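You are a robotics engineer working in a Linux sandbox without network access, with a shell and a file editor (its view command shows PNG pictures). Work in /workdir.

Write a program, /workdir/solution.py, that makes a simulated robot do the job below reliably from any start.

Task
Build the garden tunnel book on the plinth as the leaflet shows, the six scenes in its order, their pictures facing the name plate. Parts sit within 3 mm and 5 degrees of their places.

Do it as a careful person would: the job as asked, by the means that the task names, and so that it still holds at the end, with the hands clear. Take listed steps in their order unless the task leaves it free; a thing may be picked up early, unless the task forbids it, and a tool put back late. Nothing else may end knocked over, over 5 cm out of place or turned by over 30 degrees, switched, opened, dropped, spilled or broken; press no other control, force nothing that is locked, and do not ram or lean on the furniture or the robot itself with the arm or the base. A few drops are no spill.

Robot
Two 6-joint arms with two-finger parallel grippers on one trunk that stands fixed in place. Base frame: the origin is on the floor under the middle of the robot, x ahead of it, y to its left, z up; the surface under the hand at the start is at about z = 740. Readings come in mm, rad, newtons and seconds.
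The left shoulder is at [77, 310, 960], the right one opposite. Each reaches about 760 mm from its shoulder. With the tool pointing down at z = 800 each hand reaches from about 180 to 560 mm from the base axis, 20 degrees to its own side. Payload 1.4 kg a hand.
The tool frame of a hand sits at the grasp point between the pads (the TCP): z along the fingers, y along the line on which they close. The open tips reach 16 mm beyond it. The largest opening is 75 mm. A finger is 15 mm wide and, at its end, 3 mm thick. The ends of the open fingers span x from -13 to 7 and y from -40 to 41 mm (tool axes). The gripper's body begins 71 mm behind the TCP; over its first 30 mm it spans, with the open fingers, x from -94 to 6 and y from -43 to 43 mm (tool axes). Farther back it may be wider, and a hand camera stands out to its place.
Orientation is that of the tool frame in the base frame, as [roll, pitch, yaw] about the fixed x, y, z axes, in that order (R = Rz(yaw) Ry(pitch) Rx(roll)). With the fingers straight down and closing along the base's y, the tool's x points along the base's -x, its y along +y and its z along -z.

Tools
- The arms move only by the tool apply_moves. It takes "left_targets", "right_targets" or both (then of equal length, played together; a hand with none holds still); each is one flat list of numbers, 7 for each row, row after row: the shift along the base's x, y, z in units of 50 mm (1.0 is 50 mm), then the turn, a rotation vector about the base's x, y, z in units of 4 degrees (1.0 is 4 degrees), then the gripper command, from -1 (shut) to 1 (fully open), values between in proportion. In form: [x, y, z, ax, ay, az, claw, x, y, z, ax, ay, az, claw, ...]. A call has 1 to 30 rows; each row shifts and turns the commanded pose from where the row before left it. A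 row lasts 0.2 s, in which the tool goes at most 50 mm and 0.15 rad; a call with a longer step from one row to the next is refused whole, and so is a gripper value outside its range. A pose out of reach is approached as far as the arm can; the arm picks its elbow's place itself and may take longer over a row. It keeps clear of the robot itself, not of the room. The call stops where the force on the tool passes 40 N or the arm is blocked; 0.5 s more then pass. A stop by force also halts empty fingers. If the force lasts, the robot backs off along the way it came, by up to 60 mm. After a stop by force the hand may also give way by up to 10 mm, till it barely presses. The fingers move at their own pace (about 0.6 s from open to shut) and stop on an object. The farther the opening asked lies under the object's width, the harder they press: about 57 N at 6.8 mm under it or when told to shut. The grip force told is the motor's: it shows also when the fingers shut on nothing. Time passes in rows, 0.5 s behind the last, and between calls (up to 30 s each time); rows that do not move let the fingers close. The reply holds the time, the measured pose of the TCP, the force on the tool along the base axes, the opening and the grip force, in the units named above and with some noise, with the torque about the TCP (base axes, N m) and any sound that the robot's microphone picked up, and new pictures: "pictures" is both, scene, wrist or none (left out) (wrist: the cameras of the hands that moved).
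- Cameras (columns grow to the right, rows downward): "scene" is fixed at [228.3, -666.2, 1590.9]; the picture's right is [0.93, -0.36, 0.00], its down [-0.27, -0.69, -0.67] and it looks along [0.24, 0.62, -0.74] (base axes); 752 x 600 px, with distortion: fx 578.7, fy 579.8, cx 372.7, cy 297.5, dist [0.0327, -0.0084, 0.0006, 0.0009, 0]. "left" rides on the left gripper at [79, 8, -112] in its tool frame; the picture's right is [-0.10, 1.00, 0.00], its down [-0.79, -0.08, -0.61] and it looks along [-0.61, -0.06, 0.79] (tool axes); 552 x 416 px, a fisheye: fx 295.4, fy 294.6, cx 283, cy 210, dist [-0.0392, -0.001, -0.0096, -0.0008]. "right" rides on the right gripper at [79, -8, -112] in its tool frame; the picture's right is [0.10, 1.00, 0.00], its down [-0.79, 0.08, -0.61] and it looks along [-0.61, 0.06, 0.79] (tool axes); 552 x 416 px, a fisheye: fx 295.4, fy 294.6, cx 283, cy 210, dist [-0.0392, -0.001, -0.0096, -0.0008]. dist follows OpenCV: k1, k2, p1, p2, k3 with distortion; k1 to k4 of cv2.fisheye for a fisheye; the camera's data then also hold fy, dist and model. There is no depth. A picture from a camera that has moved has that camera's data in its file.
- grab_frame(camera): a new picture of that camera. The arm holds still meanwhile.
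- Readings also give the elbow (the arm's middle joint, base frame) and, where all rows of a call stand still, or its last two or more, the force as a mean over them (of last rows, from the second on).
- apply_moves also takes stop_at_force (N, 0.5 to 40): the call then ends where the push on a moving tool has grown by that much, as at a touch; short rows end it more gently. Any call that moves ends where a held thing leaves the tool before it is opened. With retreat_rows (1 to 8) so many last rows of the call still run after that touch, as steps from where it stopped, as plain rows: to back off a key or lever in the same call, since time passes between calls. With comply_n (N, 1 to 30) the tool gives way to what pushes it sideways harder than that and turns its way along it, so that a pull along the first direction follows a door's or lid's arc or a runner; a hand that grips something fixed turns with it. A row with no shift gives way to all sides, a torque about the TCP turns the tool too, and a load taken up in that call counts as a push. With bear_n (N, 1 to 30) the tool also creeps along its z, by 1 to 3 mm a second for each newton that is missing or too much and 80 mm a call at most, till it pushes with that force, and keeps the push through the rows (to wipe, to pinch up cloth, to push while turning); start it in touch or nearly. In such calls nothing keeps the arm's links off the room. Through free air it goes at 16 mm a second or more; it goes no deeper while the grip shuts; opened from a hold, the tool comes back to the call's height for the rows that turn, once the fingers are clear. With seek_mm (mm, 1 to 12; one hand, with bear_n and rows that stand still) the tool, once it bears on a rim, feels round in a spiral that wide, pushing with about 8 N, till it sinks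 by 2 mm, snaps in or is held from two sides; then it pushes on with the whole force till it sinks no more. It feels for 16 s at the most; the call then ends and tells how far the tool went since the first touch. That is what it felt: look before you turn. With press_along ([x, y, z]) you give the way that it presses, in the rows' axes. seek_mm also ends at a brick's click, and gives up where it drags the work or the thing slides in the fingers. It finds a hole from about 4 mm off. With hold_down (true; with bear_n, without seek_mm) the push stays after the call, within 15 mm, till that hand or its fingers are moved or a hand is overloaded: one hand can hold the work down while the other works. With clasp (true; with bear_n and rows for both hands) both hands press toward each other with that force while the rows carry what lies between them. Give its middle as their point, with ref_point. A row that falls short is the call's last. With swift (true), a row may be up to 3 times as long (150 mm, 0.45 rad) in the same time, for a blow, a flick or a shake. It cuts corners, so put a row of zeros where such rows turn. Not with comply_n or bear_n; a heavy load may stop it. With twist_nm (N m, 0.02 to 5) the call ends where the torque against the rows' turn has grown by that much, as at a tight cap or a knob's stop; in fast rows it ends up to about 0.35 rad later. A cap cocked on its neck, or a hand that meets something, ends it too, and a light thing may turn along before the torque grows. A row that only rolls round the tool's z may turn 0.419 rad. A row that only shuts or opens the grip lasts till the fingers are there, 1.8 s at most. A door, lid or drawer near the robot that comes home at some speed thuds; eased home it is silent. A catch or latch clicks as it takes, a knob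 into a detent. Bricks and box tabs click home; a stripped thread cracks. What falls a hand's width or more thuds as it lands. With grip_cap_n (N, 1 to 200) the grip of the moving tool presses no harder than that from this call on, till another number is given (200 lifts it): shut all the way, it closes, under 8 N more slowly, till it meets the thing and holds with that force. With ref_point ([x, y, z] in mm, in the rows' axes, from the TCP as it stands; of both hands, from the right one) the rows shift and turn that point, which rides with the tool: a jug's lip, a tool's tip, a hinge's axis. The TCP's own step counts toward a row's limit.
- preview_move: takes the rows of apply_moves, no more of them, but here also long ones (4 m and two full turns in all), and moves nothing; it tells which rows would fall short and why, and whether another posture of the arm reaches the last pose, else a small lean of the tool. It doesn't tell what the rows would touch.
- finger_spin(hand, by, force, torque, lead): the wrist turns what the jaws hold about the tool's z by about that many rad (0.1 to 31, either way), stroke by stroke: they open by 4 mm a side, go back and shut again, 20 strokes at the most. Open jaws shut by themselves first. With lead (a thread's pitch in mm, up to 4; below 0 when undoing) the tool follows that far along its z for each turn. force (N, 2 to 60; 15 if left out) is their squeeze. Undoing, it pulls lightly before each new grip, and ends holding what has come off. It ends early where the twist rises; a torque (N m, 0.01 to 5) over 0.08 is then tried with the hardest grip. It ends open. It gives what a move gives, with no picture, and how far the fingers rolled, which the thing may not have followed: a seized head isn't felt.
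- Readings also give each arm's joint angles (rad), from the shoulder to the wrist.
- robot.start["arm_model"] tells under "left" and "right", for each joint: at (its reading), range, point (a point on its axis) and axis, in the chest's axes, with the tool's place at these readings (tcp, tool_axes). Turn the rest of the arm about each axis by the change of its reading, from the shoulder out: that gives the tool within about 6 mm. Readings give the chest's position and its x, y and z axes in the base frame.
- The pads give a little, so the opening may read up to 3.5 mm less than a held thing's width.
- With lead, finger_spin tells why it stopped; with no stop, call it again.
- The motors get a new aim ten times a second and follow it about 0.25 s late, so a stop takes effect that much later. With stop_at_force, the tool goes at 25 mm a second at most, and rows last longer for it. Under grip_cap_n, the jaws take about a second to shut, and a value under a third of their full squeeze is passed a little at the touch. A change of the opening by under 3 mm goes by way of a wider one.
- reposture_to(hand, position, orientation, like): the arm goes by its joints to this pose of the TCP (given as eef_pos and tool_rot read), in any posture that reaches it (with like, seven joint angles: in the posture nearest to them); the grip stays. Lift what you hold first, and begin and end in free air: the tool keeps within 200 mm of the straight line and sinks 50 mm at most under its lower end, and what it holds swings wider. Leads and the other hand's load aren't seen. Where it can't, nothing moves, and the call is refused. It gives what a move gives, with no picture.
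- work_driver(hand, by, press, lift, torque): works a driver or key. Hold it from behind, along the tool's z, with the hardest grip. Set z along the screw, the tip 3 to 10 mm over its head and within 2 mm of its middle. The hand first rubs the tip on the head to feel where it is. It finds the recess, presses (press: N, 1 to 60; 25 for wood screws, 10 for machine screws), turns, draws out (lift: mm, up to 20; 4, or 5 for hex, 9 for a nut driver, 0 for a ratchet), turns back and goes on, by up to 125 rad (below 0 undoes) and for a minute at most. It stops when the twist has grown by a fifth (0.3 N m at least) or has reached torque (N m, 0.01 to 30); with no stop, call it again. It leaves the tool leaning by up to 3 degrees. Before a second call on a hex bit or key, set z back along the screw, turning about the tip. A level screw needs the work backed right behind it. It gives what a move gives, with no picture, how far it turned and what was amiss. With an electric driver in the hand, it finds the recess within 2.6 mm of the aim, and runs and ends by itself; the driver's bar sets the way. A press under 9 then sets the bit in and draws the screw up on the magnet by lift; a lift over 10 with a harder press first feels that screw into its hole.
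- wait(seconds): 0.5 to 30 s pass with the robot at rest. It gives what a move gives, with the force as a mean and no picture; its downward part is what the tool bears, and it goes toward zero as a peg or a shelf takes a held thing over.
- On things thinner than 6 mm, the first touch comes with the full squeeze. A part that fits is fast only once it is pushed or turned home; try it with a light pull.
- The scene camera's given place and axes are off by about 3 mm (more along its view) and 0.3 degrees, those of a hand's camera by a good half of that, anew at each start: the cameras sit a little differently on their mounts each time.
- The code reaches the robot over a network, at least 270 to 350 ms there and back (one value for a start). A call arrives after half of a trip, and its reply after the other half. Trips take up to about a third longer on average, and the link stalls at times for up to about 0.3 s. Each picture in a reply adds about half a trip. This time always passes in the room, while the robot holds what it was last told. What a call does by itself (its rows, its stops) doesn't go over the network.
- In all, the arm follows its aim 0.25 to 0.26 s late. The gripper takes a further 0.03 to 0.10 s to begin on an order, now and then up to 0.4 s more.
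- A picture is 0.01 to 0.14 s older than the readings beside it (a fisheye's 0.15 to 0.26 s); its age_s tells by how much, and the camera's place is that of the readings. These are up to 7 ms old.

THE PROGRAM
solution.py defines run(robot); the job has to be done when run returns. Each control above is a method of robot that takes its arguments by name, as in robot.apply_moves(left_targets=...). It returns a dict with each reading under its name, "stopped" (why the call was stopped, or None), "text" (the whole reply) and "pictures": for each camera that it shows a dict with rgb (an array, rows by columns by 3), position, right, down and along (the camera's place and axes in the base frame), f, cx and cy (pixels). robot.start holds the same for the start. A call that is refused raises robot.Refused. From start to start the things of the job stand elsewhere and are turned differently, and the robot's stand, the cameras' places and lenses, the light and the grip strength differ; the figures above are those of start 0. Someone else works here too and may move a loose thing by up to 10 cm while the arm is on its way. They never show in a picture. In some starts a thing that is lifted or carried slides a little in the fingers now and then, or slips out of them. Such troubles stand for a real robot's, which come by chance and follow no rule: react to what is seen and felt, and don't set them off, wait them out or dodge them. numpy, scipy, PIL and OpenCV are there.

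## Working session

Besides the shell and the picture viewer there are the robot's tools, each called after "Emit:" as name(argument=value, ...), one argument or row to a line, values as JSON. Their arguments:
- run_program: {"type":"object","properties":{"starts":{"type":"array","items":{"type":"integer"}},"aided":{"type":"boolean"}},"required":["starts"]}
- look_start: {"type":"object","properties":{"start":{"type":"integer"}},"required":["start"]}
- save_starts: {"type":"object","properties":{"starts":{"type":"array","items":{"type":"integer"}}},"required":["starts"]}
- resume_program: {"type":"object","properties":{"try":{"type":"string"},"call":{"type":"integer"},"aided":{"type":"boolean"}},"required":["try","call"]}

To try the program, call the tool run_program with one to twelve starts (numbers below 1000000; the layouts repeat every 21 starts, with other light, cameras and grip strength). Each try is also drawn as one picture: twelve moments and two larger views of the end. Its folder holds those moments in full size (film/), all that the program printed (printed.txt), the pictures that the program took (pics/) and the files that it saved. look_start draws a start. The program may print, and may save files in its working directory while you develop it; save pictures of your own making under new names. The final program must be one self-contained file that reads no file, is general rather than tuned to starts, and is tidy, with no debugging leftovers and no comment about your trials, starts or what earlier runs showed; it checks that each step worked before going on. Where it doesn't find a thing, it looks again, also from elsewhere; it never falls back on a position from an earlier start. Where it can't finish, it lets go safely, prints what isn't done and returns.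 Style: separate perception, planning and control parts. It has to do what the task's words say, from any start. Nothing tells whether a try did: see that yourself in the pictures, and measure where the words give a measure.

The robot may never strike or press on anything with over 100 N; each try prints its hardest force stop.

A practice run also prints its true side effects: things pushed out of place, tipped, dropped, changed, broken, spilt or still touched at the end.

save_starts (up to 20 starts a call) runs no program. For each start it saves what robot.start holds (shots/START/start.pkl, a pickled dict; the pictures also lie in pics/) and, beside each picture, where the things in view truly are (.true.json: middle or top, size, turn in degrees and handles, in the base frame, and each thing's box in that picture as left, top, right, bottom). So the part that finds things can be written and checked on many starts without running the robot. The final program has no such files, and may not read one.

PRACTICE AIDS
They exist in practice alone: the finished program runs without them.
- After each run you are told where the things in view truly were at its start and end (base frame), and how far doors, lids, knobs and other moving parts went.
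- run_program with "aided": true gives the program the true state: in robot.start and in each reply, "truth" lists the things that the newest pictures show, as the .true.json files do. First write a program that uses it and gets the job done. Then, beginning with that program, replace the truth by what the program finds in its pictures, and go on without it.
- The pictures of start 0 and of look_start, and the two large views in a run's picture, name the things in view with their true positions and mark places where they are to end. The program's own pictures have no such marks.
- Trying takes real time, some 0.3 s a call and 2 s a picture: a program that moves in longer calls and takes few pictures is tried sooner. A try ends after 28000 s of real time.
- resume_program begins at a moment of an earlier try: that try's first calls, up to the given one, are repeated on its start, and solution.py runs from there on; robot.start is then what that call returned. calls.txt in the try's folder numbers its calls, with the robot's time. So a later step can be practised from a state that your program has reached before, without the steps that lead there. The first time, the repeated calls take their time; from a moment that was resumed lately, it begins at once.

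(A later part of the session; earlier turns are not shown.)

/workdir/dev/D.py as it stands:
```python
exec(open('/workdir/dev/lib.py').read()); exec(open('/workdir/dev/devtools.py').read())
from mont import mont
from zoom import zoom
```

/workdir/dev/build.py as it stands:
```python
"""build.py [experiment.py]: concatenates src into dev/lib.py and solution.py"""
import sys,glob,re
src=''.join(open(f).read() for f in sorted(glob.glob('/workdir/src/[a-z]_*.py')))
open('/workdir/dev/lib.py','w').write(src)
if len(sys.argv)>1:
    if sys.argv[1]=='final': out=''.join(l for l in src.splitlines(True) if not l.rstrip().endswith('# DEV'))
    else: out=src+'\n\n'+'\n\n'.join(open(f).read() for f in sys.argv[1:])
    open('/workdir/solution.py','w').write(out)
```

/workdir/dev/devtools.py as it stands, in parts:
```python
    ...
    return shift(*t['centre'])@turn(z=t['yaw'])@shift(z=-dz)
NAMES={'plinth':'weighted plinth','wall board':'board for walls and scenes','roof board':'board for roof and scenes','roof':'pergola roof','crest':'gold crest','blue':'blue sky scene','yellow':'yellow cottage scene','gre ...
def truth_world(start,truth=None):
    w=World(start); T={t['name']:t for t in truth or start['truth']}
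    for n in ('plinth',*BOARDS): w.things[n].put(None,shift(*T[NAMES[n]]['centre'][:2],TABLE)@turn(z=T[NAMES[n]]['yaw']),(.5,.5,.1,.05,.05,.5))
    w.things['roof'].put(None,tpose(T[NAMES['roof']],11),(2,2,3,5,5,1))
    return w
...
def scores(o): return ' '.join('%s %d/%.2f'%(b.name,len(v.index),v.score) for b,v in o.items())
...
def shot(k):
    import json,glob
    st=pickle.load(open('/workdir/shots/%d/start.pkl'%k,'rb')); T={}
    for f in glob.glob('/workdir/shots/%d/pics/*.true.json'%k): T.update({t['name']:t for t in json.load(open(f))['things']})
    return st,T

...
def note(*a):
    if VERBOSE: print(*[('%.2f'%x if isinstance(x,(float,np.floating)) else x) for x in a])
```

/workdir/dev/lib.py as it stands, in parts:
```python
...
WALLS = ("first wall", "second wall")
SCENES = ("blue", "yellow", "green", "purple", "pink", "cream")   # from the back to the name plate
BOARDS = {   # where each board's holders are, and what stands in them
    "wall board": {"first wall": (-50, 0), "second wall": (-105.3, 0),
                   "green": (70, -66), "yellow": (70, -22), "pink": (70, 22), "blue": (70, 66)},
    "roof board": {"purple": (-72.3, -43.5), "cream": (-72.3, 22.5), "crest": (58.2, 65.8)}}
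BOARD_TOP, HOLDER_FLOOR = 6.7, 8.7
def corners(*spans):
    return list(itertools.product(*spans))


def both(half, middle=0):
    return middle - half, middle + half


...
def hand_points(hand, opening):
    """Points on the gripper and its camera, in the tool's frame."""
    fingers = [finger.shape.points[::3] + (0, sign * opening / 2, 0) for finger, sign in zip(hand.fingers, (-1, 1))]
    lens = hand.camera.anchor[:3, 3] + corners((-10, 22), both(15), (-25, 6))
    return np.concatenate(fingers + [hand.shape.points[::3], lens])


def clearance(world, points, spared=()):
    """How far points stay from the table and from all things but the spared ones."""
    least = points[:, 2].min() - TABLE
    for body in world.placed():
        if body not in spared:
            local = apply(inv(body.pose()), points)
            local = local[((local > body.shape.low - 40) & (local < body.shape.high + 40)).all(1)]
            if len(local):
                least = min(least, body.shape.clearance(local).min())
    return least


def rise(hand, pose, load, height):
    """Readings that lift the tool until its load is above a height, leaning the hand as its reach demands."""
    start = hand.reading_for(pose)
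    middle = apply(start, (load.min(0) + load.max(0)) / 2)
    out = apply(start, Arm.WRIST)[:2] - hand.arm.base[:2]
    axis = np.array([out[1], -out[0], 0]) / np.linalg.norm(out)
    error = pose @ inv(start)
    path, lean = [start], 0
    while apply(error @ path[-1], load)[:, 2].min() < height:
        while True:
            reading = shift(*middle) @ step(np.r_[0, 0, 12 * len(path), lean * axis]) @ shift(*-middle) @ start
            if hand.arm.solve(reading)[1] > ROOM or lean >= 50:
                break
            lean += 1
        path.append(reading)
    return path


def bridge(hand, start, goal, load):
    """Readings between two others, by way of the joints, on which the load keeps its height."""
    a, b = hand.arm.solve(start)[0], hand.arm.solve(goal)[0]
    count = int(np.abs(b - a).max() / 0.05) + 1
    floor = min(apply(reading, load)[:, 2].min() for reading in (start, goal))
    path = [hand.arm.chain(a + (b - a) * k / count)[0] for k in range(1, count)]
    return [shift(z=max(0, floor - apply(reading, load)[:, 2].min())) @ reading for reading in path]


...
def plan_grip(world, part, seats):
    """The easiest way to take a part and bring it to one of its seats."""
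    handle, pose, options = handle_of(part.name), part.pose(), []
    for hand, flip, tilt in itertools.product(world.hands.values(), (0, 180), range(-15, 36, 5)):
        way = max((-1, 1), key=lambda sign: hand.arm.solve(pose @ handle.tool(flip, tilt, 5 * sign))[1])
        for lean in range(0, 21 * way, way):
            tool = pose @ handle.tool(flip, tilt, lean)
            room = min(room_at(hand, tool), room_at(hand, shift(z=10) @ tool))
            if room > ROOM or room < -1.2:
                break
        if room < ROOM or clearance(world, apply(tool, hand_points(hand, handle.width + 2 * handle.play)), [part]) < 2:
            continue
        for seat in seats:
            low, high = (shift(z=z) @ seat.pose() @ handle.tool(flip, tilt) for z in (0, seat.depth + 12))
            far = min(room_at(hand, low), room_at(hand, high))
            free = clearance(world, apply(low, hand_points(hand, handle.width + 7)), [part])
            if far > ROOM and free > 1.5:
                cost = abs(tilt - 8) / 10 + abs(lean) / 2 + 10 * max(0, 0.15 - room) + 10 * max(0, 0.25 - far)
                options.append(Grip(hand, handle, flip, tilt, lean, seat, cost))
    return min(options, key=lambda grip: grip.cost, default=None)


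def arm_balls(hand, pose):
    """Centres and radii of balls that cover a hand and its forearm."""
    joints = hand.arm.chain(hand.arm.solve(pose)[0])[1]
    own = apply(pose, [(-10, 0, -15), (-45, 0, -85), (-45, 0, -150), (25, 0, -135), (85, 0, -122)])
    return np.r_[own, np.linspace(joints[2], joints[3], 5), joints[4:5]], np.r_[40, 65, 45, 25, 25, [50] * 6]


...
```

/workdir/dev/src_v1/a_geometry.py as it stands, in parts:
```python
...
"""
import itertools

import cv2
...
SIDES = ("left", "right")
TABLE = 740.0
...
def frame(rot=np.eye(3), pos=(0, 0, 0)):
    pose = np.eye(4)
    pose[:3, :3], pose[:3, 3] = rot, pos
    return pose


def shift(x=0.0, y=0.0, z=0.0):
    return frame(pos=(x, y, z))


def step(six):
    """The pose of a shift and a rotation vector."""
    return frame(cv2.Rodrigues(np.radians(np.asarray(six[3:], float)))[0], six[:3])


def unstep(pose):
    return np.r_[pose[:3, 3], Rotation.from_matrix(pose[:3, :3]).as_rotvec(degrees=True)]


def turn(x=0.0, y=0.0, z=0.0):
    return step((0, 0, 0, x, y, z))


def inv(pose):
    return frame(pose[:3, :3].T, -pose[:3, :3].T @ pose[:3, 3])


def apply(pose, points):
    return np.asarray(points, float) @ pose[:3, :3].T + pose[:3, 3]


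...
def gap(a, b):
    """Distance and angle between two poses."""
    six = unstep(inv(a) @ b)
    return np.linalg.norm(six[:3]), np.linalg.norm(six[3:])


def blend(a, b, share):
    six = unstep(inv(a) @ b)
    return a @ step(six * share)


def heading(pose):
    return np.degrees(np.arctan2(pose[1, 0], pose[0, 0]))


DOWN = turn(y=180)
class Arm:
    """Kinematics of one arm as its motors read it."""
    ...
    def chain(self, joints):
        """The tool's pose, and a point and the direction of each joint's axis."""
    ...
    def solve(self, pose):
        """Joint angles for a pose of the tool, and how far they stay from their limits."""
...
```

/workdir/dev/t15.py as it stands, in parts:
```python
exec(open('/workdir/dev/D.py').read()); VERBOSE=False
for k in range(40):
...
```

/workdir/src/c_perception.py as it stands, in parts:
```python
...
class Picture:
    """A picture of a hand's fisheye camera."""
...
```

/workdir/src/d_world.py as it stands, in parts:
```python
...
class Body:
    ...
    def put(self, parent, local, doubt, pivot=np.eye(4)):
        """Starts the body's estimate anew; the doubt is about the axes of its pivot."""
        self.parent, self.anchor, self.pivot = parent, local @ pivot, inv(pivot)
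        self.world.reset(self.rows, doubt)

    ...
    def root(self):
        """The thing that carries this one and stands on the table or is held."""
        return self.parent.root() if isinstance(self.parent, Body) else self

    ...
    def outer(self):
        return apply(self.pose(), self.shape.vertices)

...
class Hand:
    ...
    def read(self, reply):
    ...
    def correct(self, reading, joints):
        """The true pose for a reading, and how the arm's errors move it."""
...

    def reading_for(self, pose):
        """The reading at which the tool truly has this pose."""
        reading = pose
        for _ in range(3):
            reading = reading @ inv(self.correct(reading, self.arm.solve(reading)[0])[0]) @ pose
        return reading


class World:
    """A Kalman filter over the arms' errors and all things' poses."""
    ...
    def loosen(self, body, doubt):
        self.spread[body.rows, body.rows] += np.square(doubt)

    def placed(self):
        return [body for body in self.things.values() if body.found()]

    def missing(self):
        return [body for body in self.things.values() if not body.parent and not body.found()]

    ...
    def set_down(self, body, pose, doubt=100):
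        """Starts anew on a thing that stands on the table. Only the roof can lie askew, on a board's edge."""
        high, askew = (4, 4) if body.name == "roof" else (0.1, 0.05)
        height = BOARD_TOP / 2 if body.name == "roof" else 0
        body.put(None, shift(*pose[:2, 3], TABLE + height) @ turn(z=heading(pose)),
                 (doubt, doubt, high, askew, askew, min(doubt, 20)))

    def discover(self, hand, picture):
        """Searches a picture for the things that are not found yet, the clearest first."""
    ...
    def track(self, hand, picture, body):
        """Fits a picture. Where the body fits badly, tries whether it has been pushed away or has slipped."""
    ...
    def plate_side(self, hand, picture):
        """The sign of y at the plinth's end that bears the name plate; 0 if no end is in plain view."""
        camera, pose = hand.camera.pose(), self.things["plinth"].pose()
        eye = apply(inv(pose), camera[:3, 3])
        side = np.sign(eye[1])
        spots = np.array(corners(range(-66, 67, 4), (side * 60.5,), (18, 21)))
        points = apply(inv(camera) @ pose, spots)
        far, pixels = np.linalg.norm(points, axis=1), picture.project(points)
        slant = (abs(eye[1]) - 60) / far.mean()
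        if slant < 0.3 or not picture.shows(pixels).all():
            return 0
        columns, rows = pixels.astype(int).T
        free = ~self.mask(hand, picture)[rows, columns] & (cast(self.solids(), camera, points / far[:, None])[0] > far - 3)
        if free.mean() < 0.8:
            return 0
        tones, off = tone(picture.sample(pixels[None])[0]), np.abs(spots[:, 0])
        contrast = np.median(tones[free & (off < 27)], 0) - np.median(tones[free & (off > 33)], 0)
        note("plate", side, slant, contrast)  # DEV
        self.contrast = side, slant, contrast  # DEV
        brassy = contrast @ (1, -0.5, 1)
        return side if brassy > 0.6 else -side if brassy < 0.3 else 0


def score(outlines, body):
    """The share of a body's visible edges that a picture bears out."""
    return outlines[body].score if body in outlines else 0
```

```bash
cd /workdir; sed -i 's/return side if brassy > 0.6 else -side if brassy < 0.3 else 0/return side if brassy > 0.45 else -side if brassy < 0.2 else 0/' src/d_world.py
cat > src/f_planning.py <<'E'


# ---------------------------------------------------------------- planning: grips and seats

TIP = 15.0     # from the tool's grasp point to the fingertips
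ROOM = 0.04    # the least distance of a joint from its limit


class Handle:
    """Where fingertips take a thing: x lies along the pads, y across them and z points up."""

    def __init__(self, pose, width, below, play):
        self.pose, self.width, self.below, self.play = pose, width, below, play
        self.opening = width + 2 * play

    def tool(self, flip=0, tilt=0, lean=0):
        return self.pose @ turn(z=flip) @ turn(x=lean) @ turn(y=-tilt) @ DOWN @ shift(z=-TIP)

    def fits(self, opening):
        return max(0.4, self.width - 3.5) < opening < self.width + 2.5


RIMS = [Handle(shift(x, 0, 17) @ turn(z=90), 17, 9, 2.4) for x in both(65.5)]


def handle_of(name):
    if name in SCENES:
        return Handle(shift(z=61), 2.2, 13, 9)
    if name == "crest":
        return Handle(shift(z=31), 4, 16, 10)
    if name == "roof":
        return Handle(shift(z=9), 24, 13, 12)
    return Handle(shift(3.5, 0, 72) @ turn(z=90), 15, 28, 8)


class Seat:
    """Where a part belongs. Its mouth is the pose at which the part begins to enter, between its guides."""

    def __init__(self, carrier, local, depth, guides=(), slack=1.3):
        self.carrier, self.local, self.depth, self.guides, self.slack = carrier, local, depth, guides, slack

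    def mouth(self):
        pose = (self.carrier.pose() if self.carrier else np.eye(4)) @ self.local @ shift(z=self.depth)
        if self.guides:
            a, b = (apply(inv(pose) @ body.pose(), point) for body, point in self.guides)
            pose = pose @ shift(*(a + b)[:2] / 2) @ turn(z=np.degrees(np.arctan((a - b)[1] / (a - b)[0])))
        return pose

    def pose(self):
        return self.mouth() @ shift(z=-self.depth)

    def offset(self, part):
        """How far the part's foot is off sideways, and how high it is above the mouth."""
        foot = part.shape.vertices[part.shape.vertices[:, 2] < 0.1]
        offsets = apply(inv(self.mouth()) @ part.pose(), foot) - foot
        return np.abs(offsets[:, :2]).max(), offsets[:, 2].mean()


def seats_of(world, name):
    things = world.things
    plinth = things["plinth"]
    walls = [things[wall] for wall in WALLS if things[wall].parent is plinth and wall != name]
    if name in SCENES:
        y = 40 - 16 * SCENES.index(name)
        guides = [(wall, (4, y * np.sign(wall.local()[1, 1]), 88)) for wall in walls]
        return [Seat(plinth, shift(0, y, 26), 76, guides)]
    if name == "roof":
        guides = [(wall, (0, 0, 98)) for wall in walls]
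        return [Seat(plinth, shift(z=102) @ turn(z=yaw), 10, guides) for yaw in (0, 180)]
    if name == "crest":
        roof = things["roof"]
        return [Seat(roof, turn(z=0 if roof.local()[0, 0] > 0 else 180) @ shift(z=6), 16, slack=0.8)]
    slots = [turn(z=yaw) @ shift(-53, 0, 12) for yaw in (0, 180)]
    return [Seat(plinth, slot, 14) for slot in slots if all(gap(slot, wall.local())[0] > 50 for wall in walls)]


class Grip:
    """A hand's way to take a handle. A thing taken with a lean rights itself between the pads."""

    def __init__(self, hand, handle, flip, tilt, lean=0, seat=None):
        self.hand, self.handle, self.seat, self.lean = hand, handle, seat, lean
        self.taken, self.held = handle.tool(flip, tilt, lean), handle.tool(flip, tilt)
        self.name = "%s flip %d tilt %d lean %d" % (hand.side, flip, tilt, lean)  # DEV

    def settled(self, part):
        """The part's pose in the hand, once the pads have shut on it where it stands."""
        handle = self.handle.pose
        off = unstep(inv(handle) @ self.taken @ inv(self.hand.pose()) @ part.pose() @ handle)
        return inv(self.held) @ handle @ step(off * (1, 0, 1, 0, 1, 0)) @ inv(handle)


def room_at(hand, pose):
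    return hand.arm.solve(hand.reading_for(pose))[1]


def hand_points(hand, opening):
    """Points on the gripper and its camera, in the tool's frame."""
    fingers = [finger.shape.points[::3] + (0, sign * opening / 2, 0) for finger, sign in zip(hand.fingers, (-1, 1))]
    lens = hand.camera.anchor[:3, 3] + corners((-10, 22), both(15), (-25, 6))
    return np.concatenate(fingers + [hand.shape.points[::3], lens])


def distance_to(bodies, points):
    """About how far points stay from the bodies, up to 40 mm."""
    least = 40
    for body in bodies:
        local = apply(inv(body.pose()), points)
        local = local[((local > body.shape.low - 40) & (local < body.shape.high + 40)).all(1)]
        if len(local):
            least = min(least, body.shape.clearance(local).min())
    return least


def clearance(world, points, spared=()):
    """How far points stay from the table and from all things but the spared ones."""
    return min(points[:, 2].min() - TABLE, distance_to([body for body in world.placed() if body not in spared], points))


def plan_grip(world, part, seats):
    """The easiest way to take a part and bring it to one of its seats."""
    handle, pose, options = handle_of(part.name), part.pose(), []
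    for hand, flip, tilt in itertools.product(world.hands.values(), (0, 180), range(-15, 36, 5)):
        way = max((-1, 1), key=lambda sign: hand.arm.solve(pose @ handle.tool(flip, tilt, 5 * sign))[1])
        for lean in range(0, 21 * way, way):
            tool = pose @ handle.tool(flip, tilt, lean)
            room = min(room_at(hand, tool), room_at(hand, shift(z=10) @ tool))
            if room > ROOM or room < -1.2:
                break
        if room < ROOM or clearance(world, apply(tool, hand_points(hand, handle.opening)), [part]) < 2:
            continue
        for seat in seats:
            low, high = (shift(z=z) @ seat.pose() @ handle.tool(flip, tilt) for z in (0, seat.depth + 12))
            far = min(room_at(hand, low), room_at(hand, high))
            if far > ROOM and clearance(world, apply(low, hand_points(hand, handle.width + 7)), [part]) > 1.5:
                cost = abs(tilt - 8) / 10 + abs(lean) / 2 + 10 * max(0, 0.15 - room) + 10 * max(0, 0.25 - far)
                options.append((cost, Grip(hand, handle, flip, tilt, lean, seat)))
    return cheapest(options)


def cheapest(options):
    return min(options, key=lambda option: option[0], default=(0, None))[1]


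# ---------------------------------------------------------------- planning: the plinth's place

REACH = 400.0   # from an arm's foot: here its wrist can turn the two walls to face each other


def askew(world, pose):
    """By how much a pose of the plinth is turned from the line on which the walls are brought."""
    board = world.things["wall board"].pose()[:3, 3]
    base = min((hand.arm.base for hand in world.hands.values()), key=lambda base: np.linalg.norm(board - base))
    return (heading(pose) - np.degrees(np.arctan2(pose[1, 3] - base[1], pose[0, 3] - base[0])) + 90) % 180 - 90


def within_reach(world):
    pose = world.things["plinth"].pose()
    return abs(askew(world, pose)) < 9 and all(
        abs(np.linalg.norm(pose[:2, 3] - hand.arm.base[:2]) - REACH) < 30 for hand in world.hands.values())


def swept(body, poses):
    """Points round the body's foot at each of these poses."""
    foot = body.shape.points[body.shape.points[:, 2] < 2][::2] * (1, 1, 0) + (0, 0, BOARD_TOP / 2)
    return np.concatenate([apply(pose, foot) for pose in poses])


def plan_slide(world):
    """Poses through which the plinth slides to where both arms reach it, clear of the boards."""
    plinth, options = world.things["plinth"], []
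    start, base = plinth.pose(), world.hands["left"].arm.base
    ideal = base[0] + np.sqrt(REACH ** 2 - base[1] ** 2)
    for x, y, late in itertools.product((0, -12, 12), (0, -12, 12, -24, 24), (1, 2, 3)):
        way = (ideal + x, y) - start[:2, 3]
        yaw = -askew(world, shift(*way) @ start)
        path = [shift(share * way[0], share ** late * way[1]) @ start @ turn(z=share ** late * yaw)
                for share in np.linspace(0, 1, 13)[1:]]
        board, roof = (distance_to([world.things[name] for name in names], swept(plinth, path[2:]))
                       for names in (BOARDS, ["roof"]))
        options.append((np.hypot(x, y) + late + 4 * max(0, 25 - board) + 2 * max(0, 25 - max(roof, 0)), path))
    return cheapest(options)


def plan_drag(world, path):
    """The grip on the plinth's rim that gets farthest along a path, and the poses that it gets to."""
    plinth, options = world.things["plinth"], []
    for hand, rim, flip, tilt in itertools.product(world.hands.values(), RIMS, (0, 180), range(-10, 31, 5)):
        tool, points = rim.tool(flip, tilt), hand_points(hand, rim.opening)
        room, count = room_at(hand, shift(z=12) @ plinth.pose() @ tool), -1
        for pose in [plinth.pose()] + path:
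            here = room_at(hand, pose @ tool)
            if min(here, room) < ROOM or clearance(world, apply(pose @ tool, points), [plinth]) < 5:
                break
            room, count = min(room, here), count + 1
        if count > 1:
            cost = abs(tilt) / 10 + 10 * max(0, 0.3 - room) - 10 * count
            options.append((cost, (Grip(hand, rim, flip, tilt), path[:count])))
    return cheapest(options) or (None, [])


def free_seats(world, part, path):
    """Places on the table, near a part, at which it is out of the way of the plinth's path and of all else."""
    others = [body for body in world.placed() if body is not part]
    lane = swept(world.things["plinth"], path)
    poses = [shift(x, y, TABLE) @ turn(z=heading(part.pose()) + yaw)
             for x, y, yaw in itertools.product((320, 360), range(-320, 321, 40), (0, 90))]
    poses = [pose for pose in poses if distance_to(others, swept(part, [pose])) > 15
             and np.linalg.norm(lane - pose[:3, 3], axis=1).min() > 130]
    return [Seat(None, pose, 0, slack=8) for pose in sorted(poses, key=lambda pose: gap(pose, part.pose())[0])[:8]]


# ---------------------------------------------------------------- planning: paths and views

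RUNG = 12.0
TIPS = np.array([[0, 0, TIP]])


def rise(hand, pose, load, height):
    """Readings that lift the tool until its load is above a height, leaning the hand as its reach demands."""
    start = hand.reading_for(pose)
    middle = apply(start, (load.min(0) + load.max(0)) / 2)
    out = apply(start, Arm.WRIST)[:2] - hand.arm.base[:2]
    axis = np.array([out[1], -out[0], 0]) / np.linalg.norm(out)
    error = pose @ inv(start)
    path, lean = [start], 0
    while apply(error @ path[-1], load)[:, 2].min() < height:
        while True:
            reading = shift(*middle) @ step(np.r_[0, 0, RUNG * len(path), lean * axis]) @ shift(*-middle) @ start
            if hand.arm.solve(reading)[1] > ROOM or lean >= 50:
                break
            lean += 1
        path.append(reading)
    return path


def ladder(hand, pose, far):
    """Readings from a pose upward, until the fingertips have risen that far."""
    return rise(hand, pose, TIPS, apply(pose, TIPS)[0, 2] + far - 0.5)


def bridge(hand, start, goal, load):
    """Readings between two others, by way of the joints, on which the load keeps its height."""
    a, b = hand.arm.solve(start)[0], hand.arm.solve(goal)[0]
    count = int(np.abs(b - a).max() / 0.05) + 1
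    floor = min(apply(reading, load)[:, 2].min() for reading in (start, goal))
    path = [hand.arm.chain(a + (b - a) * k / count)[0] for k in range(1, count)]
    return [shift(z=max(0, floor - apply(reading, load)[:, 2].min())) @ reading for reading in path]


def route(world, hand, goal):
    """Three legs of readings that take the tool up, over all things and down to a pose."""
    part = world.held(hand)
    load = np.array(corners(both(7), both(hand.opening / 2 + 3), (TIP,)))
    if part:
        load = apply(part.local(), part.shape.vertices)
    tops = [body.outer()[:, 2].max() for body in world.placed() if body is not part]
    height = 20 + (max(tops) if not world.missing() else TABLE + 150)
    up, down = rise(hand, hand.pose(), load, height), rise(hand, goal, load, height)
    return up[1:], bridge(hand, up[-1], down[-1], load) + down[-1:], down[-2::-1]


def rest_pose(hand):
    return shift(280, 1.2 * hand.arm.base[1], 950) @ DOWN


def arm_balls(hand, pose):
    """Centres and radii of balls that cover a hand and its forearm."""
    joints = hand.arm.chain(hand.arm.solve(pose)[0])[1]
    own = apply(pose, [(-10, 0, -15), (-45, 0, -85), (-45, 0, -150), (25, 0, -135), (85, 0, -122)])
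    return np.r_[own, np.linspace(joints[2], joints[3], 5), joints[4:5]], np.r_[40, 65, 45, 25, 25, [50] * 6]


def arms_apart(hand, pose, other, other_pose):
    (a, a_radii), (b, b_radii) = arm_balls(hand, pose), arm_balls(other, other_pose)
    return (np.linalg.norm(a[:, None] - b, axis=2) - a_radii[:, None] - b_radii).min()


def view_pose(target, yaw, pitch, distance, aim):
    """A tool pose whose camera sees the target by an angle off the fingers' direction."""
    pose = turn(z=yaw) @ turn(y=-pitch) @ DOWN
    ray = np.array([-np.sin(np.radians(aim)), 0, np.cos(np.radians(aim))])
    return shift(*target) @ pose @ shift(*-(distance * ray + (79, 0, -112)))


def plan_overview(hand, spot, yaw):
    """Where a hand looks down on a spot of the table as steeply as it can; the yaw counts toward the other hand."""
    for pitch, distance in itertools.product(range(0, 41, 5), (350, 320)):
        pose = view_pose((*spot, TABLE), -yaw * np.sign(hand.arm.base[1]), pitch, distance, 17)
        if room_at(hand, pose) > 0.1:
            return pose
    return None


def plan_watch(world, hand, target, facing, tools):
    """Where a hand has a good view of a face while the other hand takes these poses."""
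    options = []
    for yaw, pitch, distance in itertools.product(range(10, 131, 15), (45, 35, 25), (280, 310, 340, 380)):
        pose = view_pose(target, -yaw * np.sign(hand.arm.base[1]), pitch, distance, 22)
        ray = (target - apply(pose, (79, 0, -112))) / distance
        options.append((min(abs(ray @ facing), 0.7) - distance / 500, len(options), pose))
    for _, _, pose in sorted(options, reverse=True):
        if (room_at(hand, pose) > 0.1 and min(arms_apart(hand, pose, world.other(hand), tool) for tool in tools) > 25
                and clearance(world, apply(pose, hand_points(hand, 75))) > 30):
            return pose
    return None
E
cat > src/g_control.py <<'E'


# ---------------------------------------------------------------- control: moving the hands

class Trouble(Exception):
    """A step has not worked."""


def change(a, b):
    """The shift and turn from one pose to another, in the base's axes."""
    return np.r_[b[:3, 3] - a[:3, 3], Rotation.from_matrix(b[:3, :3] @ a[:3, :3].T).as_rotvec(degrees=True)]


class Driver:
    """Moves the hands to true poses and hands the readings on to the estimate."""
    ROW_MM, ROW_DEG, OPEN = 40.0, 7.5, 75.0

    def __init__(self, robot, world):
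        self.robot, self.world = robot, world
        self.jaws = {side: self.OPEN for side in SIDES}
        self.lag = {side: np.zeros(6) for side in SIDES}

    def play(self, hand, readings, rest=1, **options):
        """Sends the steps along these readings, and then rows that stand still."""
        steps = [change(a, b) for a, b in zip([hand.reading] + readings, readings)] + [np.zeros(6)] * rest
        rows = [[*six[:3] / 50, *six[3:] / 4, 2 * self.jaws[hand.side] / self.OPEN - 1] for six in steps]
        goal = ([hand.reading] + readings)[-1]
        for first in range(0, len(rows), 30):
            targets = {hand.side + "_targets": np.ravel(rows[first:first + 30]).tolist()}
            reply = self.robot.apply_moves(**targets, **options)
            for each in self.world.hands.values():
                each.read(reply)
            remark(reply, hand, goal)  # DEV
            if reply["stopped"]:
                raise Trouble(f"the {hand.side} arm has stopped: {reply['stopped']}")
        self.lag[hand.side] += change(hand.reading, goal)

    def follow(self, hand, *legs):
        """Plays the legs of a path with as few rows as keep close to it, pausing at the end of each."""
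        rows = [hand.reading]
        for leg in filter(None, legs):
            fine = rows[-1:]
            for reading in leg:
                start = fine[-1]
                far, angle = gap(start, reading)
                count = int(max(far / self.ROW_MM, angle / self.ROW_DEG) * 4) + 1
                fine += [blend(start, reading, (k + 1) / count) for k in range(count)]
            for here, after in zip(fine[1:], fine[2:]):
                far, angle = gap(rows[-1], after)
                bend = gap(rows[-1], here)[0] + gap(here, after)[0] - far
                if far > self.ROW_MM or angle > self.ROW_DEG or bend > 0.7:
                    rows.append(here)
            rows += fine[-1:] * 2
        self.play(hand, rows[1:], rest=0)

    def glide(self, hand, poses, pace, **options):
        """Moves the tool in straight lines through true poses, by so many mm a row."""
        rows = [hand.reading]
        for pose in poses:
            start, goal = rows[-1], hand.reading_for(pose)
            far, angle = gap(start, goal)
            count = int(max(far / pace, angle / 2.5)) + 1
            rows += [blend(start, goal, (k + 1) / count) for k in range(count)]
        self.play(hand, rows[1:], **options)

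    def lift(self, hand, far):
        self.follow(hand, ladder(hand, hand.pose(), far)[1:])

    def travel(self, hand, pose):
        """Takes the tool over all things to a pose; the other hand makes way if it has to."""
        legs, other = route(self.world, hand, pose), self.world.other(hand)
        if min(arms_apart(hand, reading, other, other.reading) for leg in legs for reading in leg) < 5:
            self.follow(other, *route(self.world, other, rest_pose(other)))
        self.follow(hand, *legs)
        if gap(hand.pose(), pose)[0] > 40:
            raise Trouble(f"the {hand.side} hand has not got to its place")

    def set_jaws(self, hand, opening, **options):
        self.jaws[hand.side] = opening
        self.play(hand, [], rest=2, **options)
        self.lag[hand.side] = np.zeros(6)

    def relax(self, hand):
        """Takes back the pull that the soft joints have built up since the jaws were set."""
        back = step(-self.lag[hand.side])
        self.follow(hand, [frame(back[:3, :3] @ hand.reading[:3, :3], hand.reading[:3, 3] + back[:3, 3])])

    def snap(self, hand):
        return Picture(self.robot.grab_frame(camera=hand.side)["pictures"][hand.side])
E
cat > src/h_job.py <<'E'


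# ---------------------------------------------------------------- control: the job

class Builder:
    """Carries out the leaflet's steps and checks each of them."""
    ORDER = (*WALLS, *SCENES, "roof", "crest")
    TRIES = 5

    def __init__(self, robot):
        self.start = robot.start
        self.world = World(robot.start)
        self.driver = Driver(robot, self.world)
        self.hands = list(self.world.hands.values())
        self.plinth = self.world.things["plinth"]
        self.grip = None
        self.seats = {}

    def steps(self):
        return [self.survey, self.bring_plinth, self.read_plate,
                *(functools.partial(self.fit, self.world.things[name]) for name in self.ORDER)]

    def attempt(self, task):
        for left in reversed(range(self.TRIES)):
            try:
                return task()
            except Trouble as trouble:
                print(f"{trouble}; trying again" if left else trouble)
        raise Trouble("giving up")

    # finding things

    def look(self, hand, body):
        """Takes a picture to update the estimate. Returns how well it bears out the body's pose."""
        outlines = self.world.track(hand, self.driver.snap(hand), body)
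        note("   look", hand.side[0], body.name, scores(outlines))  # DEV
        return score(outlines, body)

    def overview(self, hand, spot, yaw):
        pose = plan_overview(hand, spot, yaw)
        if pose is not None:
            self.driver.jaws[hand.side] = Driver.OPEN
            self.driver.travel(hand, pose)
            self.take_in(hand, self.driver.snap(hand))

    def take_in(self, hand, picture):
        """Fits the things that are known, forgets those that are gone and searches for the missing ones."""
        outlines = self.world.survey(hand, picture)
        note("   view", hand.side[0], scores(outlines))  # DEV
        for body, outline in outlines.items():
            if not body.parent and outline.share.sum() > 150 and outline.score < 0.4:
                self.world.track(hand, picture, body)
        self.world.discover(hand, picture)

    def survey(self):
        """Looks over the table with both hands, and from more places for as long as something is missing."""
        for hand in self.hands:
            side = np.sign(hand.arm.base[1])
            for spot, yaw in (((530, 280 * side), 60), ((540, 280 * side), 0), ((450, 0), 70)):
                self.overview(hand, spot, yaw)
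        self.search((x, y) for x in (520, 340) for y in (0, 180, -180, 400, -400))

    def search(self, spots):
        for spot, yaw in itertools.product(spots, (30, 80)):
            if self.world.missing():
                self.overview(self.world.hands[SIDES[int(spot[1] < 0)]], spot, yaw)
        if self.world.missing():
            raise Trouble("cannot find: " + ", ".join(body.name for body in self.world.missing()))

    def read_plate(self):
        """Finds the end of the plinth that bears the name plate."""
        for hand in sorted(self.hands, key=lambda hand: -abs(self.plinth.pose()[:2, 1] @ (
                self.plinth.pose()[:2, 3] - hand.arm.base[:2]))):
            pose = self.plinth.pose()
            view = plan_watch(self.world, hand, pose[:3, 3], pose[:3, 1], [rest_pose(self.world.other(hand))])
            if view is None:
                continue
            self.driver.jaws[hand.side] = Driver.OPEN
            self.driver.travel(hand, view)
            picture = self.driver.snap(hand)
            if score(self.world.track(hand, picture, self.plinth), self.plinth) > 0.5:
                side = self.world.plate_side(hand, picture)
                if side:
                    self.plinth.pivot = self.plinth.pivot @ turn(z=180 * (side > 0))
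                    return
        raise Trouble("cannot see the name plate")

    # taking hold

    def aim(self, body, grip):
        """Looks at a thing from above its handle. Returns how far the fingers are off, sideways."""
        hand, before = grip.hand, body.pose() @ grip.handle.pose
        if self.look(hand, body.root()) < 0.4 and body.root() is body:
            raise Trouble(f"the {body.name} is not where it was")
        if gap(before, body.pose() @ grip.handle.pose)[0] > 25:
            raise Trouble(f"the {body.name} has been moved")
        off = apply(inv(body.pose() @ grip.handle.pose) @ hand.pose(), TIPS)[0]
        note("   aim", off)  # DEV
        return np.hypot(off[0] / 2, off[1])

    def seize(self, body, grip, squeeze):
        """Brings the fingers down on both sides of a handle and shuts them."""
        hand, handle, driver = grip.hand, grip.handle, self.driver

        def rungs(above):
            return ladder(hand, body.pose() @ grip.taken, handle.below + above)[::-1]

        driver.jaws[hand.side] = handle.opening
        driver.travel(hand, hand.true_pose(rungs(3 + RUNG)[0]))
        off = self.aim(body, grip)
        for _ in range(4):
            driver.follow(hand, rungs(3)[:1])
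            if off < handle.play / 2 and handle.play > 5:
                break
            off = self.aim(body, grip)
            if off < handle.play / 2:
                break
        driver.play(hand, rungs(3)[1:])
        off = self.aim(body, grip)
        short = (inv(body.pose() @ grip.taken) @ hand.pose())[2, 3]
        if short < -7:
            driver.lift(hand, RUNG)
            raise Trouble(f"the fingers have not got round the {body.name}")
        if max(off, abs(short) / 1.5) > 1.3:
            driver.glide(hand, [body.pose() @ grip.taken], 4)
        driver.set_jaws(hand, 0, grip_cap_n=squeeze)
        note("   shut", hand.opening)  # DEV
        if not handle.fits(hand.opening):
            driver.set_jaws(hand, handle.opening)
            raise Trouble(f"the fingers have missed the {body.name}")

    def take(self, part, seats):
        grip = self.grip = plan_grip(self.world, part, seats)
        if not grip:
            raise Trouble(f"no hand reaches the {part.name} and its place")
        note("take", part.name, grip.name)  # DEV
        hand, up = grip.hand, part.pose()[:3, 2]
        self.world.loosen(part, (0.5, 0.3, 0.2, 1, 0.2, 0.3))
        self.seize(part, grip, 8 if grip.lean else 30)
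        part.put(hand, grip.settled(part), (1.5, 0.4, 1.5, 1.5, 2, 0.8), grip.handle.pose)
        self.driver.glide(hand, [shift(*10 * up) @ hand.pose()], 5, rest=0)
        self.driver.lift(hand, RUNG)
        if grip.lean:
            self.driver.set_jaws(hand, 0, grip_cap_n=30)
        self.check_hold(part)
        self.look(hand, part)

    def check_hold(self, part):
        if not self.grip.handle.fits(self.grip.hand.opening):
            raise Trouble(f"the {part.name} has slipped out")

    # the plinth

    def bring_plinth(self):
        """Slides the plinth to where the arms reach all of its seats."""
        roof = self.world.things["roof"]
        for _ in range(4):
            if within_reach(self.world):
                return
            path = plan_slide(self.world)
            if distance_to([roof], swept(self.plinth, path)) < 8:
                self.fit(roof, free_seats(self.world, roof, path))
            else:
                self.drag(path)
        raise Trouble("the plinth is not within reach")

    def drag(self, path):
        grip, path = plan_drag(self.world, path)
        if not grip:
            raise Trouble("no hand reaches the plinth")
        note("drag", grip.name, len(path), unstep(path[-1]))  # DEV
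        hand, driver = grip.hand, self.driver
        self.seize(self.plinth, grip, 200)
        held = inv(self.plinth.pose()) @ hand.pose()
        try:
            driver.glide(hand, [pose @ held for pose in path], 10)
            for _ in range(3):
                far, angle = gap(hand.pose(), path[-1] @ held)
                note("   drag", far, angle, driver.lag[hand.side], hand.opening)  # DEV
                if far > 7 or angle > 4:
                    driver.glide(hand, [path[-1] @ held], 10)
        finally:
            self.world.set_down(self.plinth, hand.pose() @ inv(held), 8)
            driver.relax(hand)
            driver.set_jaws(hand, grip.handle.opening)
            driver.lift(hand, 6 * RUNG)
        if self.look(hand, self.plinth) < 0.4:
            raise Trouble("the plinth is not where it was left")
        note("   dragged", unstep(self.plinth.pose()), askew(self.world, self.plinth.pose()))  # DEV

    # putting parts in

    def fit(self, part, seats=None):
        if part.parent not in self.hands:
            self.take(part, seats or seats_of(self.world, part.name))
        self.insert(part, self.grip)
        self.seats[part] = self.grip.seat

    def post(self, grip):
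        """Sets the idle hand where its camera sees the part go in."""
        watcher, mouth = self.world.other(grip.hand), grip.seat.mouth()
        tools = [mouth @ shift(z=z) @ grip.held for z in (-grip.seat.depth, 40)]
        pose = plan_watch(self.world, watcher, mouth[:3, 3] + (0, 0, 10), (mouth @ grip.handle.pose)[:3, 1], tools)
        if pose is not None and gap(pose, watcher.pose())[0] > 25:
            self.driver.jaws[watcher.side] = Driver.OPEN
            self.driver.travel(watcher, pose)

    def measure(self, part, grip, doubt=None):
        """Looks at a held part with both cameras. Returns its offset from the mouth of its seat."""
        self.check_hold(part)
        if doubt:
            self.world.loosen(part, doubt)
        for hand in (self.world.other(grip.hand), grip.hand):
            self.look(hand, part)
        note("  offset", grip.seat.offset(part), unstep(inv(grip.seat.mouth()) @ part.pose()), "in hand", unstep(inv(grip.handle.pose) @ grip.held @ part.local() @ grip.handle.pose))  # DEV
        return grip.seat.offset(part)

    def insert(self, part, grip):
        hand, seat, driver = grip.hand, grip.seat, self.driver

        def goal(height):
            return seat.mouth() @ shift(z=height) @ inv(part.local())

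        self.post(grip)
        driver.travel(hand, goal(12))
        self.measure(part, grip, (2, 0.2, 2, 0.5, 3, 0.3))
        for height in (6, 2.5, 2.5, 2.5, 2.5):
            driver.glide(hand, [goal(height)], 4)
            off, above = self.measure(part, grip)
            if off < seat.slack and above < 5:
                break
        for height, pace in ((-min(12, seat.depth - 3), 3), (-seat.depth - 2, 8)):
            driver.glide(hand, [goal(height)], pace)
            off, above = self.measure(part, grip, (0.5, 0.1, 1, 0.3, 1, 0.2))
            if above > max(height, -seat.depth) + 6:
                raise Trouble(f"the {part.name} has not gone in")
        if above > 1.2 - seat.depth:
            driver.glide(hand, [goal(-seat.depth - 3)], 3)
        self.release(part, grip)

    def release(self, part, grip):
        hand, seat = grip.hand, grip.seat
        self.driver.set_jaws(hand, grip.handle.width + 7)
        part.put(seat.carrier, seat.local, np.array([1, 1, 1.2, 0.8, 0.8, 0.5]) * seat.slack)
        self.driver.lift(hand, grip.handle.below + 24)
        seen = self.look(self.world.other(hand), part)
        off, above = seat.offset(part)
        note("  seated", seen, off, above + seat.depth, unstep(inv(seat.local) @ part.local()))  # DEV
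        if off > seat.slack + 1.5 or above + seat.depth > 2.2:
            raise Trouble(f"the {part.name} is not seated")

    def finish(self):
        for hand in self.hands:
            self.driver.travel(hand, rest_pose(hand))


def run(robot):
    builder = Builder(robot)
    try:
        for task in builder.steps():
            builder.attempt(task)
    except Trouble:
        print("not done")
    builder.finish()
E
python - <<'E'
s=open('src/a_geometry.py').read()
s=s.replace("import itertools\n","import functools\nimport itertools\n")
open('src/a_geometry.py','w').write(s)
s=open('src/d_world.py').read()
s=s.replace('''    def reading_for(self, pose):''','''    def true_pose(self, reading):
        return self.correct(reading, self.arm.solve(reading)[0])[0]

    def reading_for(self, pose):''')
s=s.replace("inv(self.correct(reading, self.arm.solve(reading)[0])[0]) @ pose","inv(self.true_pose(reading)) @ pose")
open('src/d_world.py','w').write(s)
E
python dev/build.py; cd dev; cat > t16.py <<'E'
exec(open('/workdir/dev/D.py').read())
for k in range(int(sys.argv[1]),int(sys.argv[2])):
    st,T=shot(k); w=truth_world(st,list(T.values())); P=w.things['plinth']; roof=w.things['roof']; t=time.time(); line='%d '%k
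    for it in range(4):
        if within_reach(w): break
        path=plan_slide(w); dr=distance_to([roof],swept(P,path)); line+='[to %s boards %.0f roof %.0f] '%(unstep(path[-1])[[0,1,5]].round(),distance_to([w.things[n] for n in BOARDS],swept(P,path)),dr)
        if dr<8:
            g=plan_grip(w,roof,free_seats(w,roof,path)); line+='roof %s -> %s '%(g.name,unstep(g.seat.local)[[0,1,5]].round()); w.set_down(roof,g.seat.local)
        else:
            g,p=plan_drag(w,path); line+='drag %s n%d '%(g and g.name,len(p))
            if not g: break
            w.set_down(P,p[-1])
    print(line,'%.1fs'%(time.time()-t)); line='    '
    if len(sys.argv)>3:
      for n in Builder.ORDER:
        g=plan_grip(w,w.things[n],seats_of(w,n))
        if not g: line+=n+' NONE; '; break
        M=g.seat.mouth(); v=plan_watch(w,w.other(g.hand),M[:3,3]+(0,0,10),(M@g.handle.pose)[:3,1],[M@shift(z=z)@g.held for z in (-g.seat.depth,40)])
        line+='%s %s%s; '%(n[:6],g.name.replace('flip ','').replace('tilt ','').replace('lean ','').replace('left','L').replace('right','R'),'' if v is not None else ' NOVIEW'); w.things[n].put(g.seat.carrier,g.seat.local,np.ones(6))
      print(line)
for H in w.hands.values():
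    s=np.sign(H.arm.base[1])
    for spot,yaw in [((530,280*s),60),((540,280*s),0),((450,0),70)]+[((x,y*s),a) for x in (520,340) for y in (0,180,400) for a in (30,80)]:
        p=plan_overview(H,spot,yaw); print(H.side,spot,yaw,None if p is None else (p[:3,3].round(),round(np.degrees(np.arccos(-p[2,2])))))
E
python t16.py 0 21 all
```

```text
0 [to [325.   0. 131.] boards 40 roof 40] drag left flip 0 tilt 0 lean 0 n12  1.5s
    first  L 0 10 0; second L 0 10 0; blue L 180 5 -7; yellow L 180 10 0; green L 180 10 0; purple R 0 10 0; pink L 180 10 0; cream R 0 10 0; roof R 180 10 0; crest R 180 0 -6; 
1 [to [313.   0. -50.] boards 29 roof 40] drag left flip 0 tilt 0 lean 0 n12  0.9s
    first  L 0 10 0; second L 0 15 0; blue L 0 5 6; yellow L 0 10 0; green L 0 10 0; purple R 180 10 0; pink L 0 10 0; cream R 0 -5 0; roof R 180 10 0; crest R 0 5 4; 
2 [to [324. -24. -51.] boards 21 roof -3] roof left flip 0 tilt 10 lean 0 -> [320. 240.  37.] [to [324. -24. -51.] boards 21 roof 40] drag right flip 0 tilt 25 lean 0 n12  1.8s
    first  L 0 10 0; second L 0 10 0; blue L 0 15 8; yellow L 0 10 0; green L 0 10 0; purple R 0 10 0; pink L 0 10 0; cream R 0 10 0; roof L 0 10 0; crest R 180 5 -4; 
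3 [to [324.   0. 131.] boards 25 roof 40] drag right flip 180 tilt 15 lean 0 n12  0.4s
    first  L 0 10 0; second L 0 10 0; blue L 180 5 -5; yellow L 180 10 0; green L 180 10 0; purple R 0 10 0; pink L 180 10 0; cream R 0 10 0; roof R 0 10 0; crest R 180 5 -3; 
4 [to [325.   0. 131.] boards 40 roof 40] drag left flip 0 tilt 0 lean 0 n12  0.8s
    first  L 0 10 0; second L 0 10 0; blue L 180 5 -8; yellow L 180 10 0; green L 180 10 0; purple R 0 10 0; pink L 180 10 0; cream R 0 10 0; roof R 180 10 0; crest R 180 5 -6; 
5 [to [325.   0. 131.] boards 34 roof 40] drag left flip 0 tilt 0 lean 0 n12  0.7s
    first  L 0 10 0; second L 0 10 0; blue L 180 10 -3; yellow L 180 10 0; green L 180 10 0; purple R 0 10 0; pink L 180 10 0; cream R 0 0 5; roof R 0 10 0; crest R 0 5 10; 
6 [to [325.   0. -49.] boards 32 roof 40] drag left flip 180 tilt 0 lean 0 n12  0.6s
    first  L 0 10 0; second L 0 10 0; blue L 0 10 4; yellow L 0 10 0; green L 0 10 0; purple R 0 10 0; pink L 0 10 0; cream R 0 -5 0; roof R 0 10 0; crest R 180 10 -7; 
7 [to [324.   0. -49.] boards 28 roof 40] drag left flip 180 tilt 0 lean 0 n12  1.0s
    first  L 0 10 0; second L 0 10 0; blue L 0 10 5; yellow L 0 10 0; green L 0 10 0; purple R 0 10 0; pink L 0 10 0; cream R 0 5 0; roof R 0 10 0; crest R 180 5 -7; 
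8 [to [325.   0. -49.] boards 34 roof 40] drag left flip 180 tilt 0 lean 0 n12  0.8s
    first  L 0 10 0; second L 0 10 0; blue L 0 5 1; yellow L 0 10 0; green L 0 10 0; purple R 180 10 0; pink L 0 10 0; cream R 0 -15 1; roof R 0 10 0; crest R 0 5 9; 
9 [to [324.   0. -49.] boards 40 roof 40] drag left flip 0 tilt 0 lean 0 n12  1.2s
    first  L 0 10 0; second L 0 10 0; blue L 0 10 7; yellow L 0 10 0; green L 0 10 0; purple R 0 10 0; pink L 0 10 0; cream R 0 10 0; roof R 0 10 0; crest R 180 5 -6; 
10 [to [324.   0. -49.] boards 40 roof 40] drag left flip 0 tilt 0 lean 0 n12  0.8s
    first  L 0 10 0; second L 0 10 0; blue L 0 10 8; yellow L 0 10 0; green L 0 10 0; purple R 0 10 0; pink L 0 10 0; cream R 0 10 0; roof R 0 10 0; crest R 180 5 -3; 
11 [to [313.  24. 132.] boards 27 roof 22] drag left flip 180 tilt 10 lean 0 n12  0.5s
    first  L 0 10 0; second L 0 10 0; blue L 180 10 -7; yellow L 180 10 0; green L 180 10 0; purple R 180 5 0; pink L 180 10 0; cream R 0 -5 1; roof R 0 10 0; crest R 0 5 5; 
12 [to [325.   0. -49.] boards 39 roof 40] drag left flip 180 tilt 0 lean 0 n12  0.7s
    first  L 0 10 0; second L 0 10 0; blue L 0 10 8; yellow L 0 10 0; green L 0 10 0; purple R 0 10 0; pink L 0 10 0; cream R 0 5 2; roof R 180 10 0; crest R 180 5 -9; 
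13 [to [325.   0. 131.] boards 40 roof 40] drag left flip 0 tilt 0 lean 0 n12  1.6s
    first  L 0 10 0; second L 0 10 0; blue L 180 10 -2; yellow L 180 10 0; green L 180 10 0; purple R 0 10 0; pink L 180 10 0; cream R 0 5 0; roof R 180 10 0; crest R 0 10 7; 
14 [to [325.  12. 133.] boards 24 roof 40] drag left flip 180 tilt 0 lean 0 n12  0.5s
    first  L 0 10 0; second L 0 10 0; blue L 180 10 -4; yellow L 180 10 0; green L 180 10 0; purple R 0 10 0; pink L 180 10 0; cream R 0 5 2; roof R 0 10 0; crest R 180 10 -6; 
15 [to [325.   0. 131.] boards 25 roof 40] drag left flip 180 tilt 0 lean 0 n12  1.0s
    first  L 0 10 0; second L 0 15 0; blue L 180 15 0; yellow L 180 10 0; green L 180 10 0; purple R 0 10 0; pink L 180 10 0; cream R 0 5 6; roof R 180 10 0; crest R 0 10 11; 
16 [to [324.   0. 131.] boards 33 roof 40] drag left flip 0 tilt 0 lean 0 n12  1.2s
    first  L 0 10 0; second L 0 10 0; blue L 180 5 -8; yellow L 180 10 0; green L 180 10 0; purple R 0 10 0; pink L 180 5 0; cream R 0 10 0; roof R 180 10 0; crest R 180 5 -5; 
17 [to [325.   0. 131.] boards 33 roof 40] drag left flip 0 tilt 0 lean 0 n12  1.0s
    first  L 0 10 0; second L 0 10 0; blue L 180 10 -4; yellow L 180 10 0; green L 180 10 0; purple R 0 10 0; pink L 180 10 0; cream R 0 10 0; roof R 0 10 0; crest R 180 0 -6; 
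18 [to [325.   0. -49.] boards 40 roof 40] drag right flip 0 tilt 0 lean 0 n12  0.5s
    first  L 0 10 0; second L 0 10 0; blue L 0 10 10; yellow L 0 10 0; green L 0 10 0; purple R 0 10 0; pink L 0 10 0; cream R 180 10 -2; roof R 180 10 0; crest R 180 5 -10; 
19 [to [325.   0. 131.] boards 40 roof 40] drag left flip 180 tilt 0 lean 0 n12  0.8s
    first  L 0 10 0; second L 0 10 0; blue L 180 5 -6; yellow L 180 10 0; green L 180 10 0; purple R 0 10 0; pink L 180 10 0; cream R 0 0 0; roof R 0 10 0; crest R 180 10 -5; 
20 [to [325.   0. -49.] boards 40 roof 31] drag left flip 0 tilt 0 lean 0 n12  1.1s
    first  L 0 10 0; second L 0 10 0; blue L 0 20 9; yellow L 0 10 0; green L 0 10 0; purple R 0 10 0; pink L 0 20 0; cream R 0 10 0; roof R 0 10 0; crest R 180 5 -6; 
left (530, np.float64(280.0)) 60 (array([499., 333., 955.]), 10)
left (540, np.float64(280.0)) 0 (array([478., 280., 955.]), 10)
left (450, 0) 70 (array([429.,  58., 955.]), 10)
left (520, np.float64(0.0)) 30 (array([451.,  40., 949.]), 15)
left (520, np.float64(0.0)) 80 (array([503.,  97., 941.]), 20)
left (520, np.float64(180.0)) 30 (array([493., 196., 932.]), 5)
left (520, np.float64(180.0)) 80 (array([512., 227., 929.]), 10)
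left (520, np.float64(400.0)) 30 (array([493., 416., 932.]), 5)
left (520, np.float64(400.0)) 80 None
left (340, np.float64(0.0)) 30 (array([327.,   7., 934.]), 0)
left (340, np.float64(0.0)) 80 (array([337.,  14., 934.]), 0)
left (340, np.float64(180.0)) 30 (array([320., 192., 963.]), 0)
left (340, np.float64(180.0)) 80 (array([336., 203., 963.]), 0)
left (340, np.float64(400.0)) 30 (array([320., 412., 963.]), 0)
left (340, np.float64(400.0)) 80 (array([336., 423., 963.]), 0)
right (530, np.float64(-280.0)) 60 (array([ 499., -333.,  955.]), 10)
right (540, np.float64(-280.0)) 0 (array([ 478., -280.,  955.]), 10)
right (450, 0) 70 (array([429., -58., 955.]), 10)
right (520, np.float64(-0.0)) 30 (array([451., -40., 949.]), 15)
right (520, np.float64(-0.0)) 80 (array([503., -97., 941.]), 20)
right (520, np.float64(-180.0)) 30 (array([ 493., -196.,  932.]), 5)
right (520, np.float64(-180.0)) 80 (array([ 512., -227.,  929.]), 10)
right (520, np.float64(-400.0)) 30 (array([ 493., -416.,  932.]), 5)
right (520, np.float64(-400.0)) 80 None
right (340, np.float64(-0.0)) 30 (array([327.,  -7., 934.]), 0)
right (340, np.float64(-0.0)) 80 (array([337., -14., 934.]), 0)
right (340, np.float64(-180.0)) 30 (array([ 320., -192.,  963.]), 0)
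right (340, np.float64(-180.0)) 80 (array([ 336., -203.,  963.]), 0)
right (340, np.float64(-400.0)) 30 (array([ 320., -412.,  963.]), 0)
right (340, np.float64(-400.0)) 80 (array([ 336., -423.,  963.]), 0)
```

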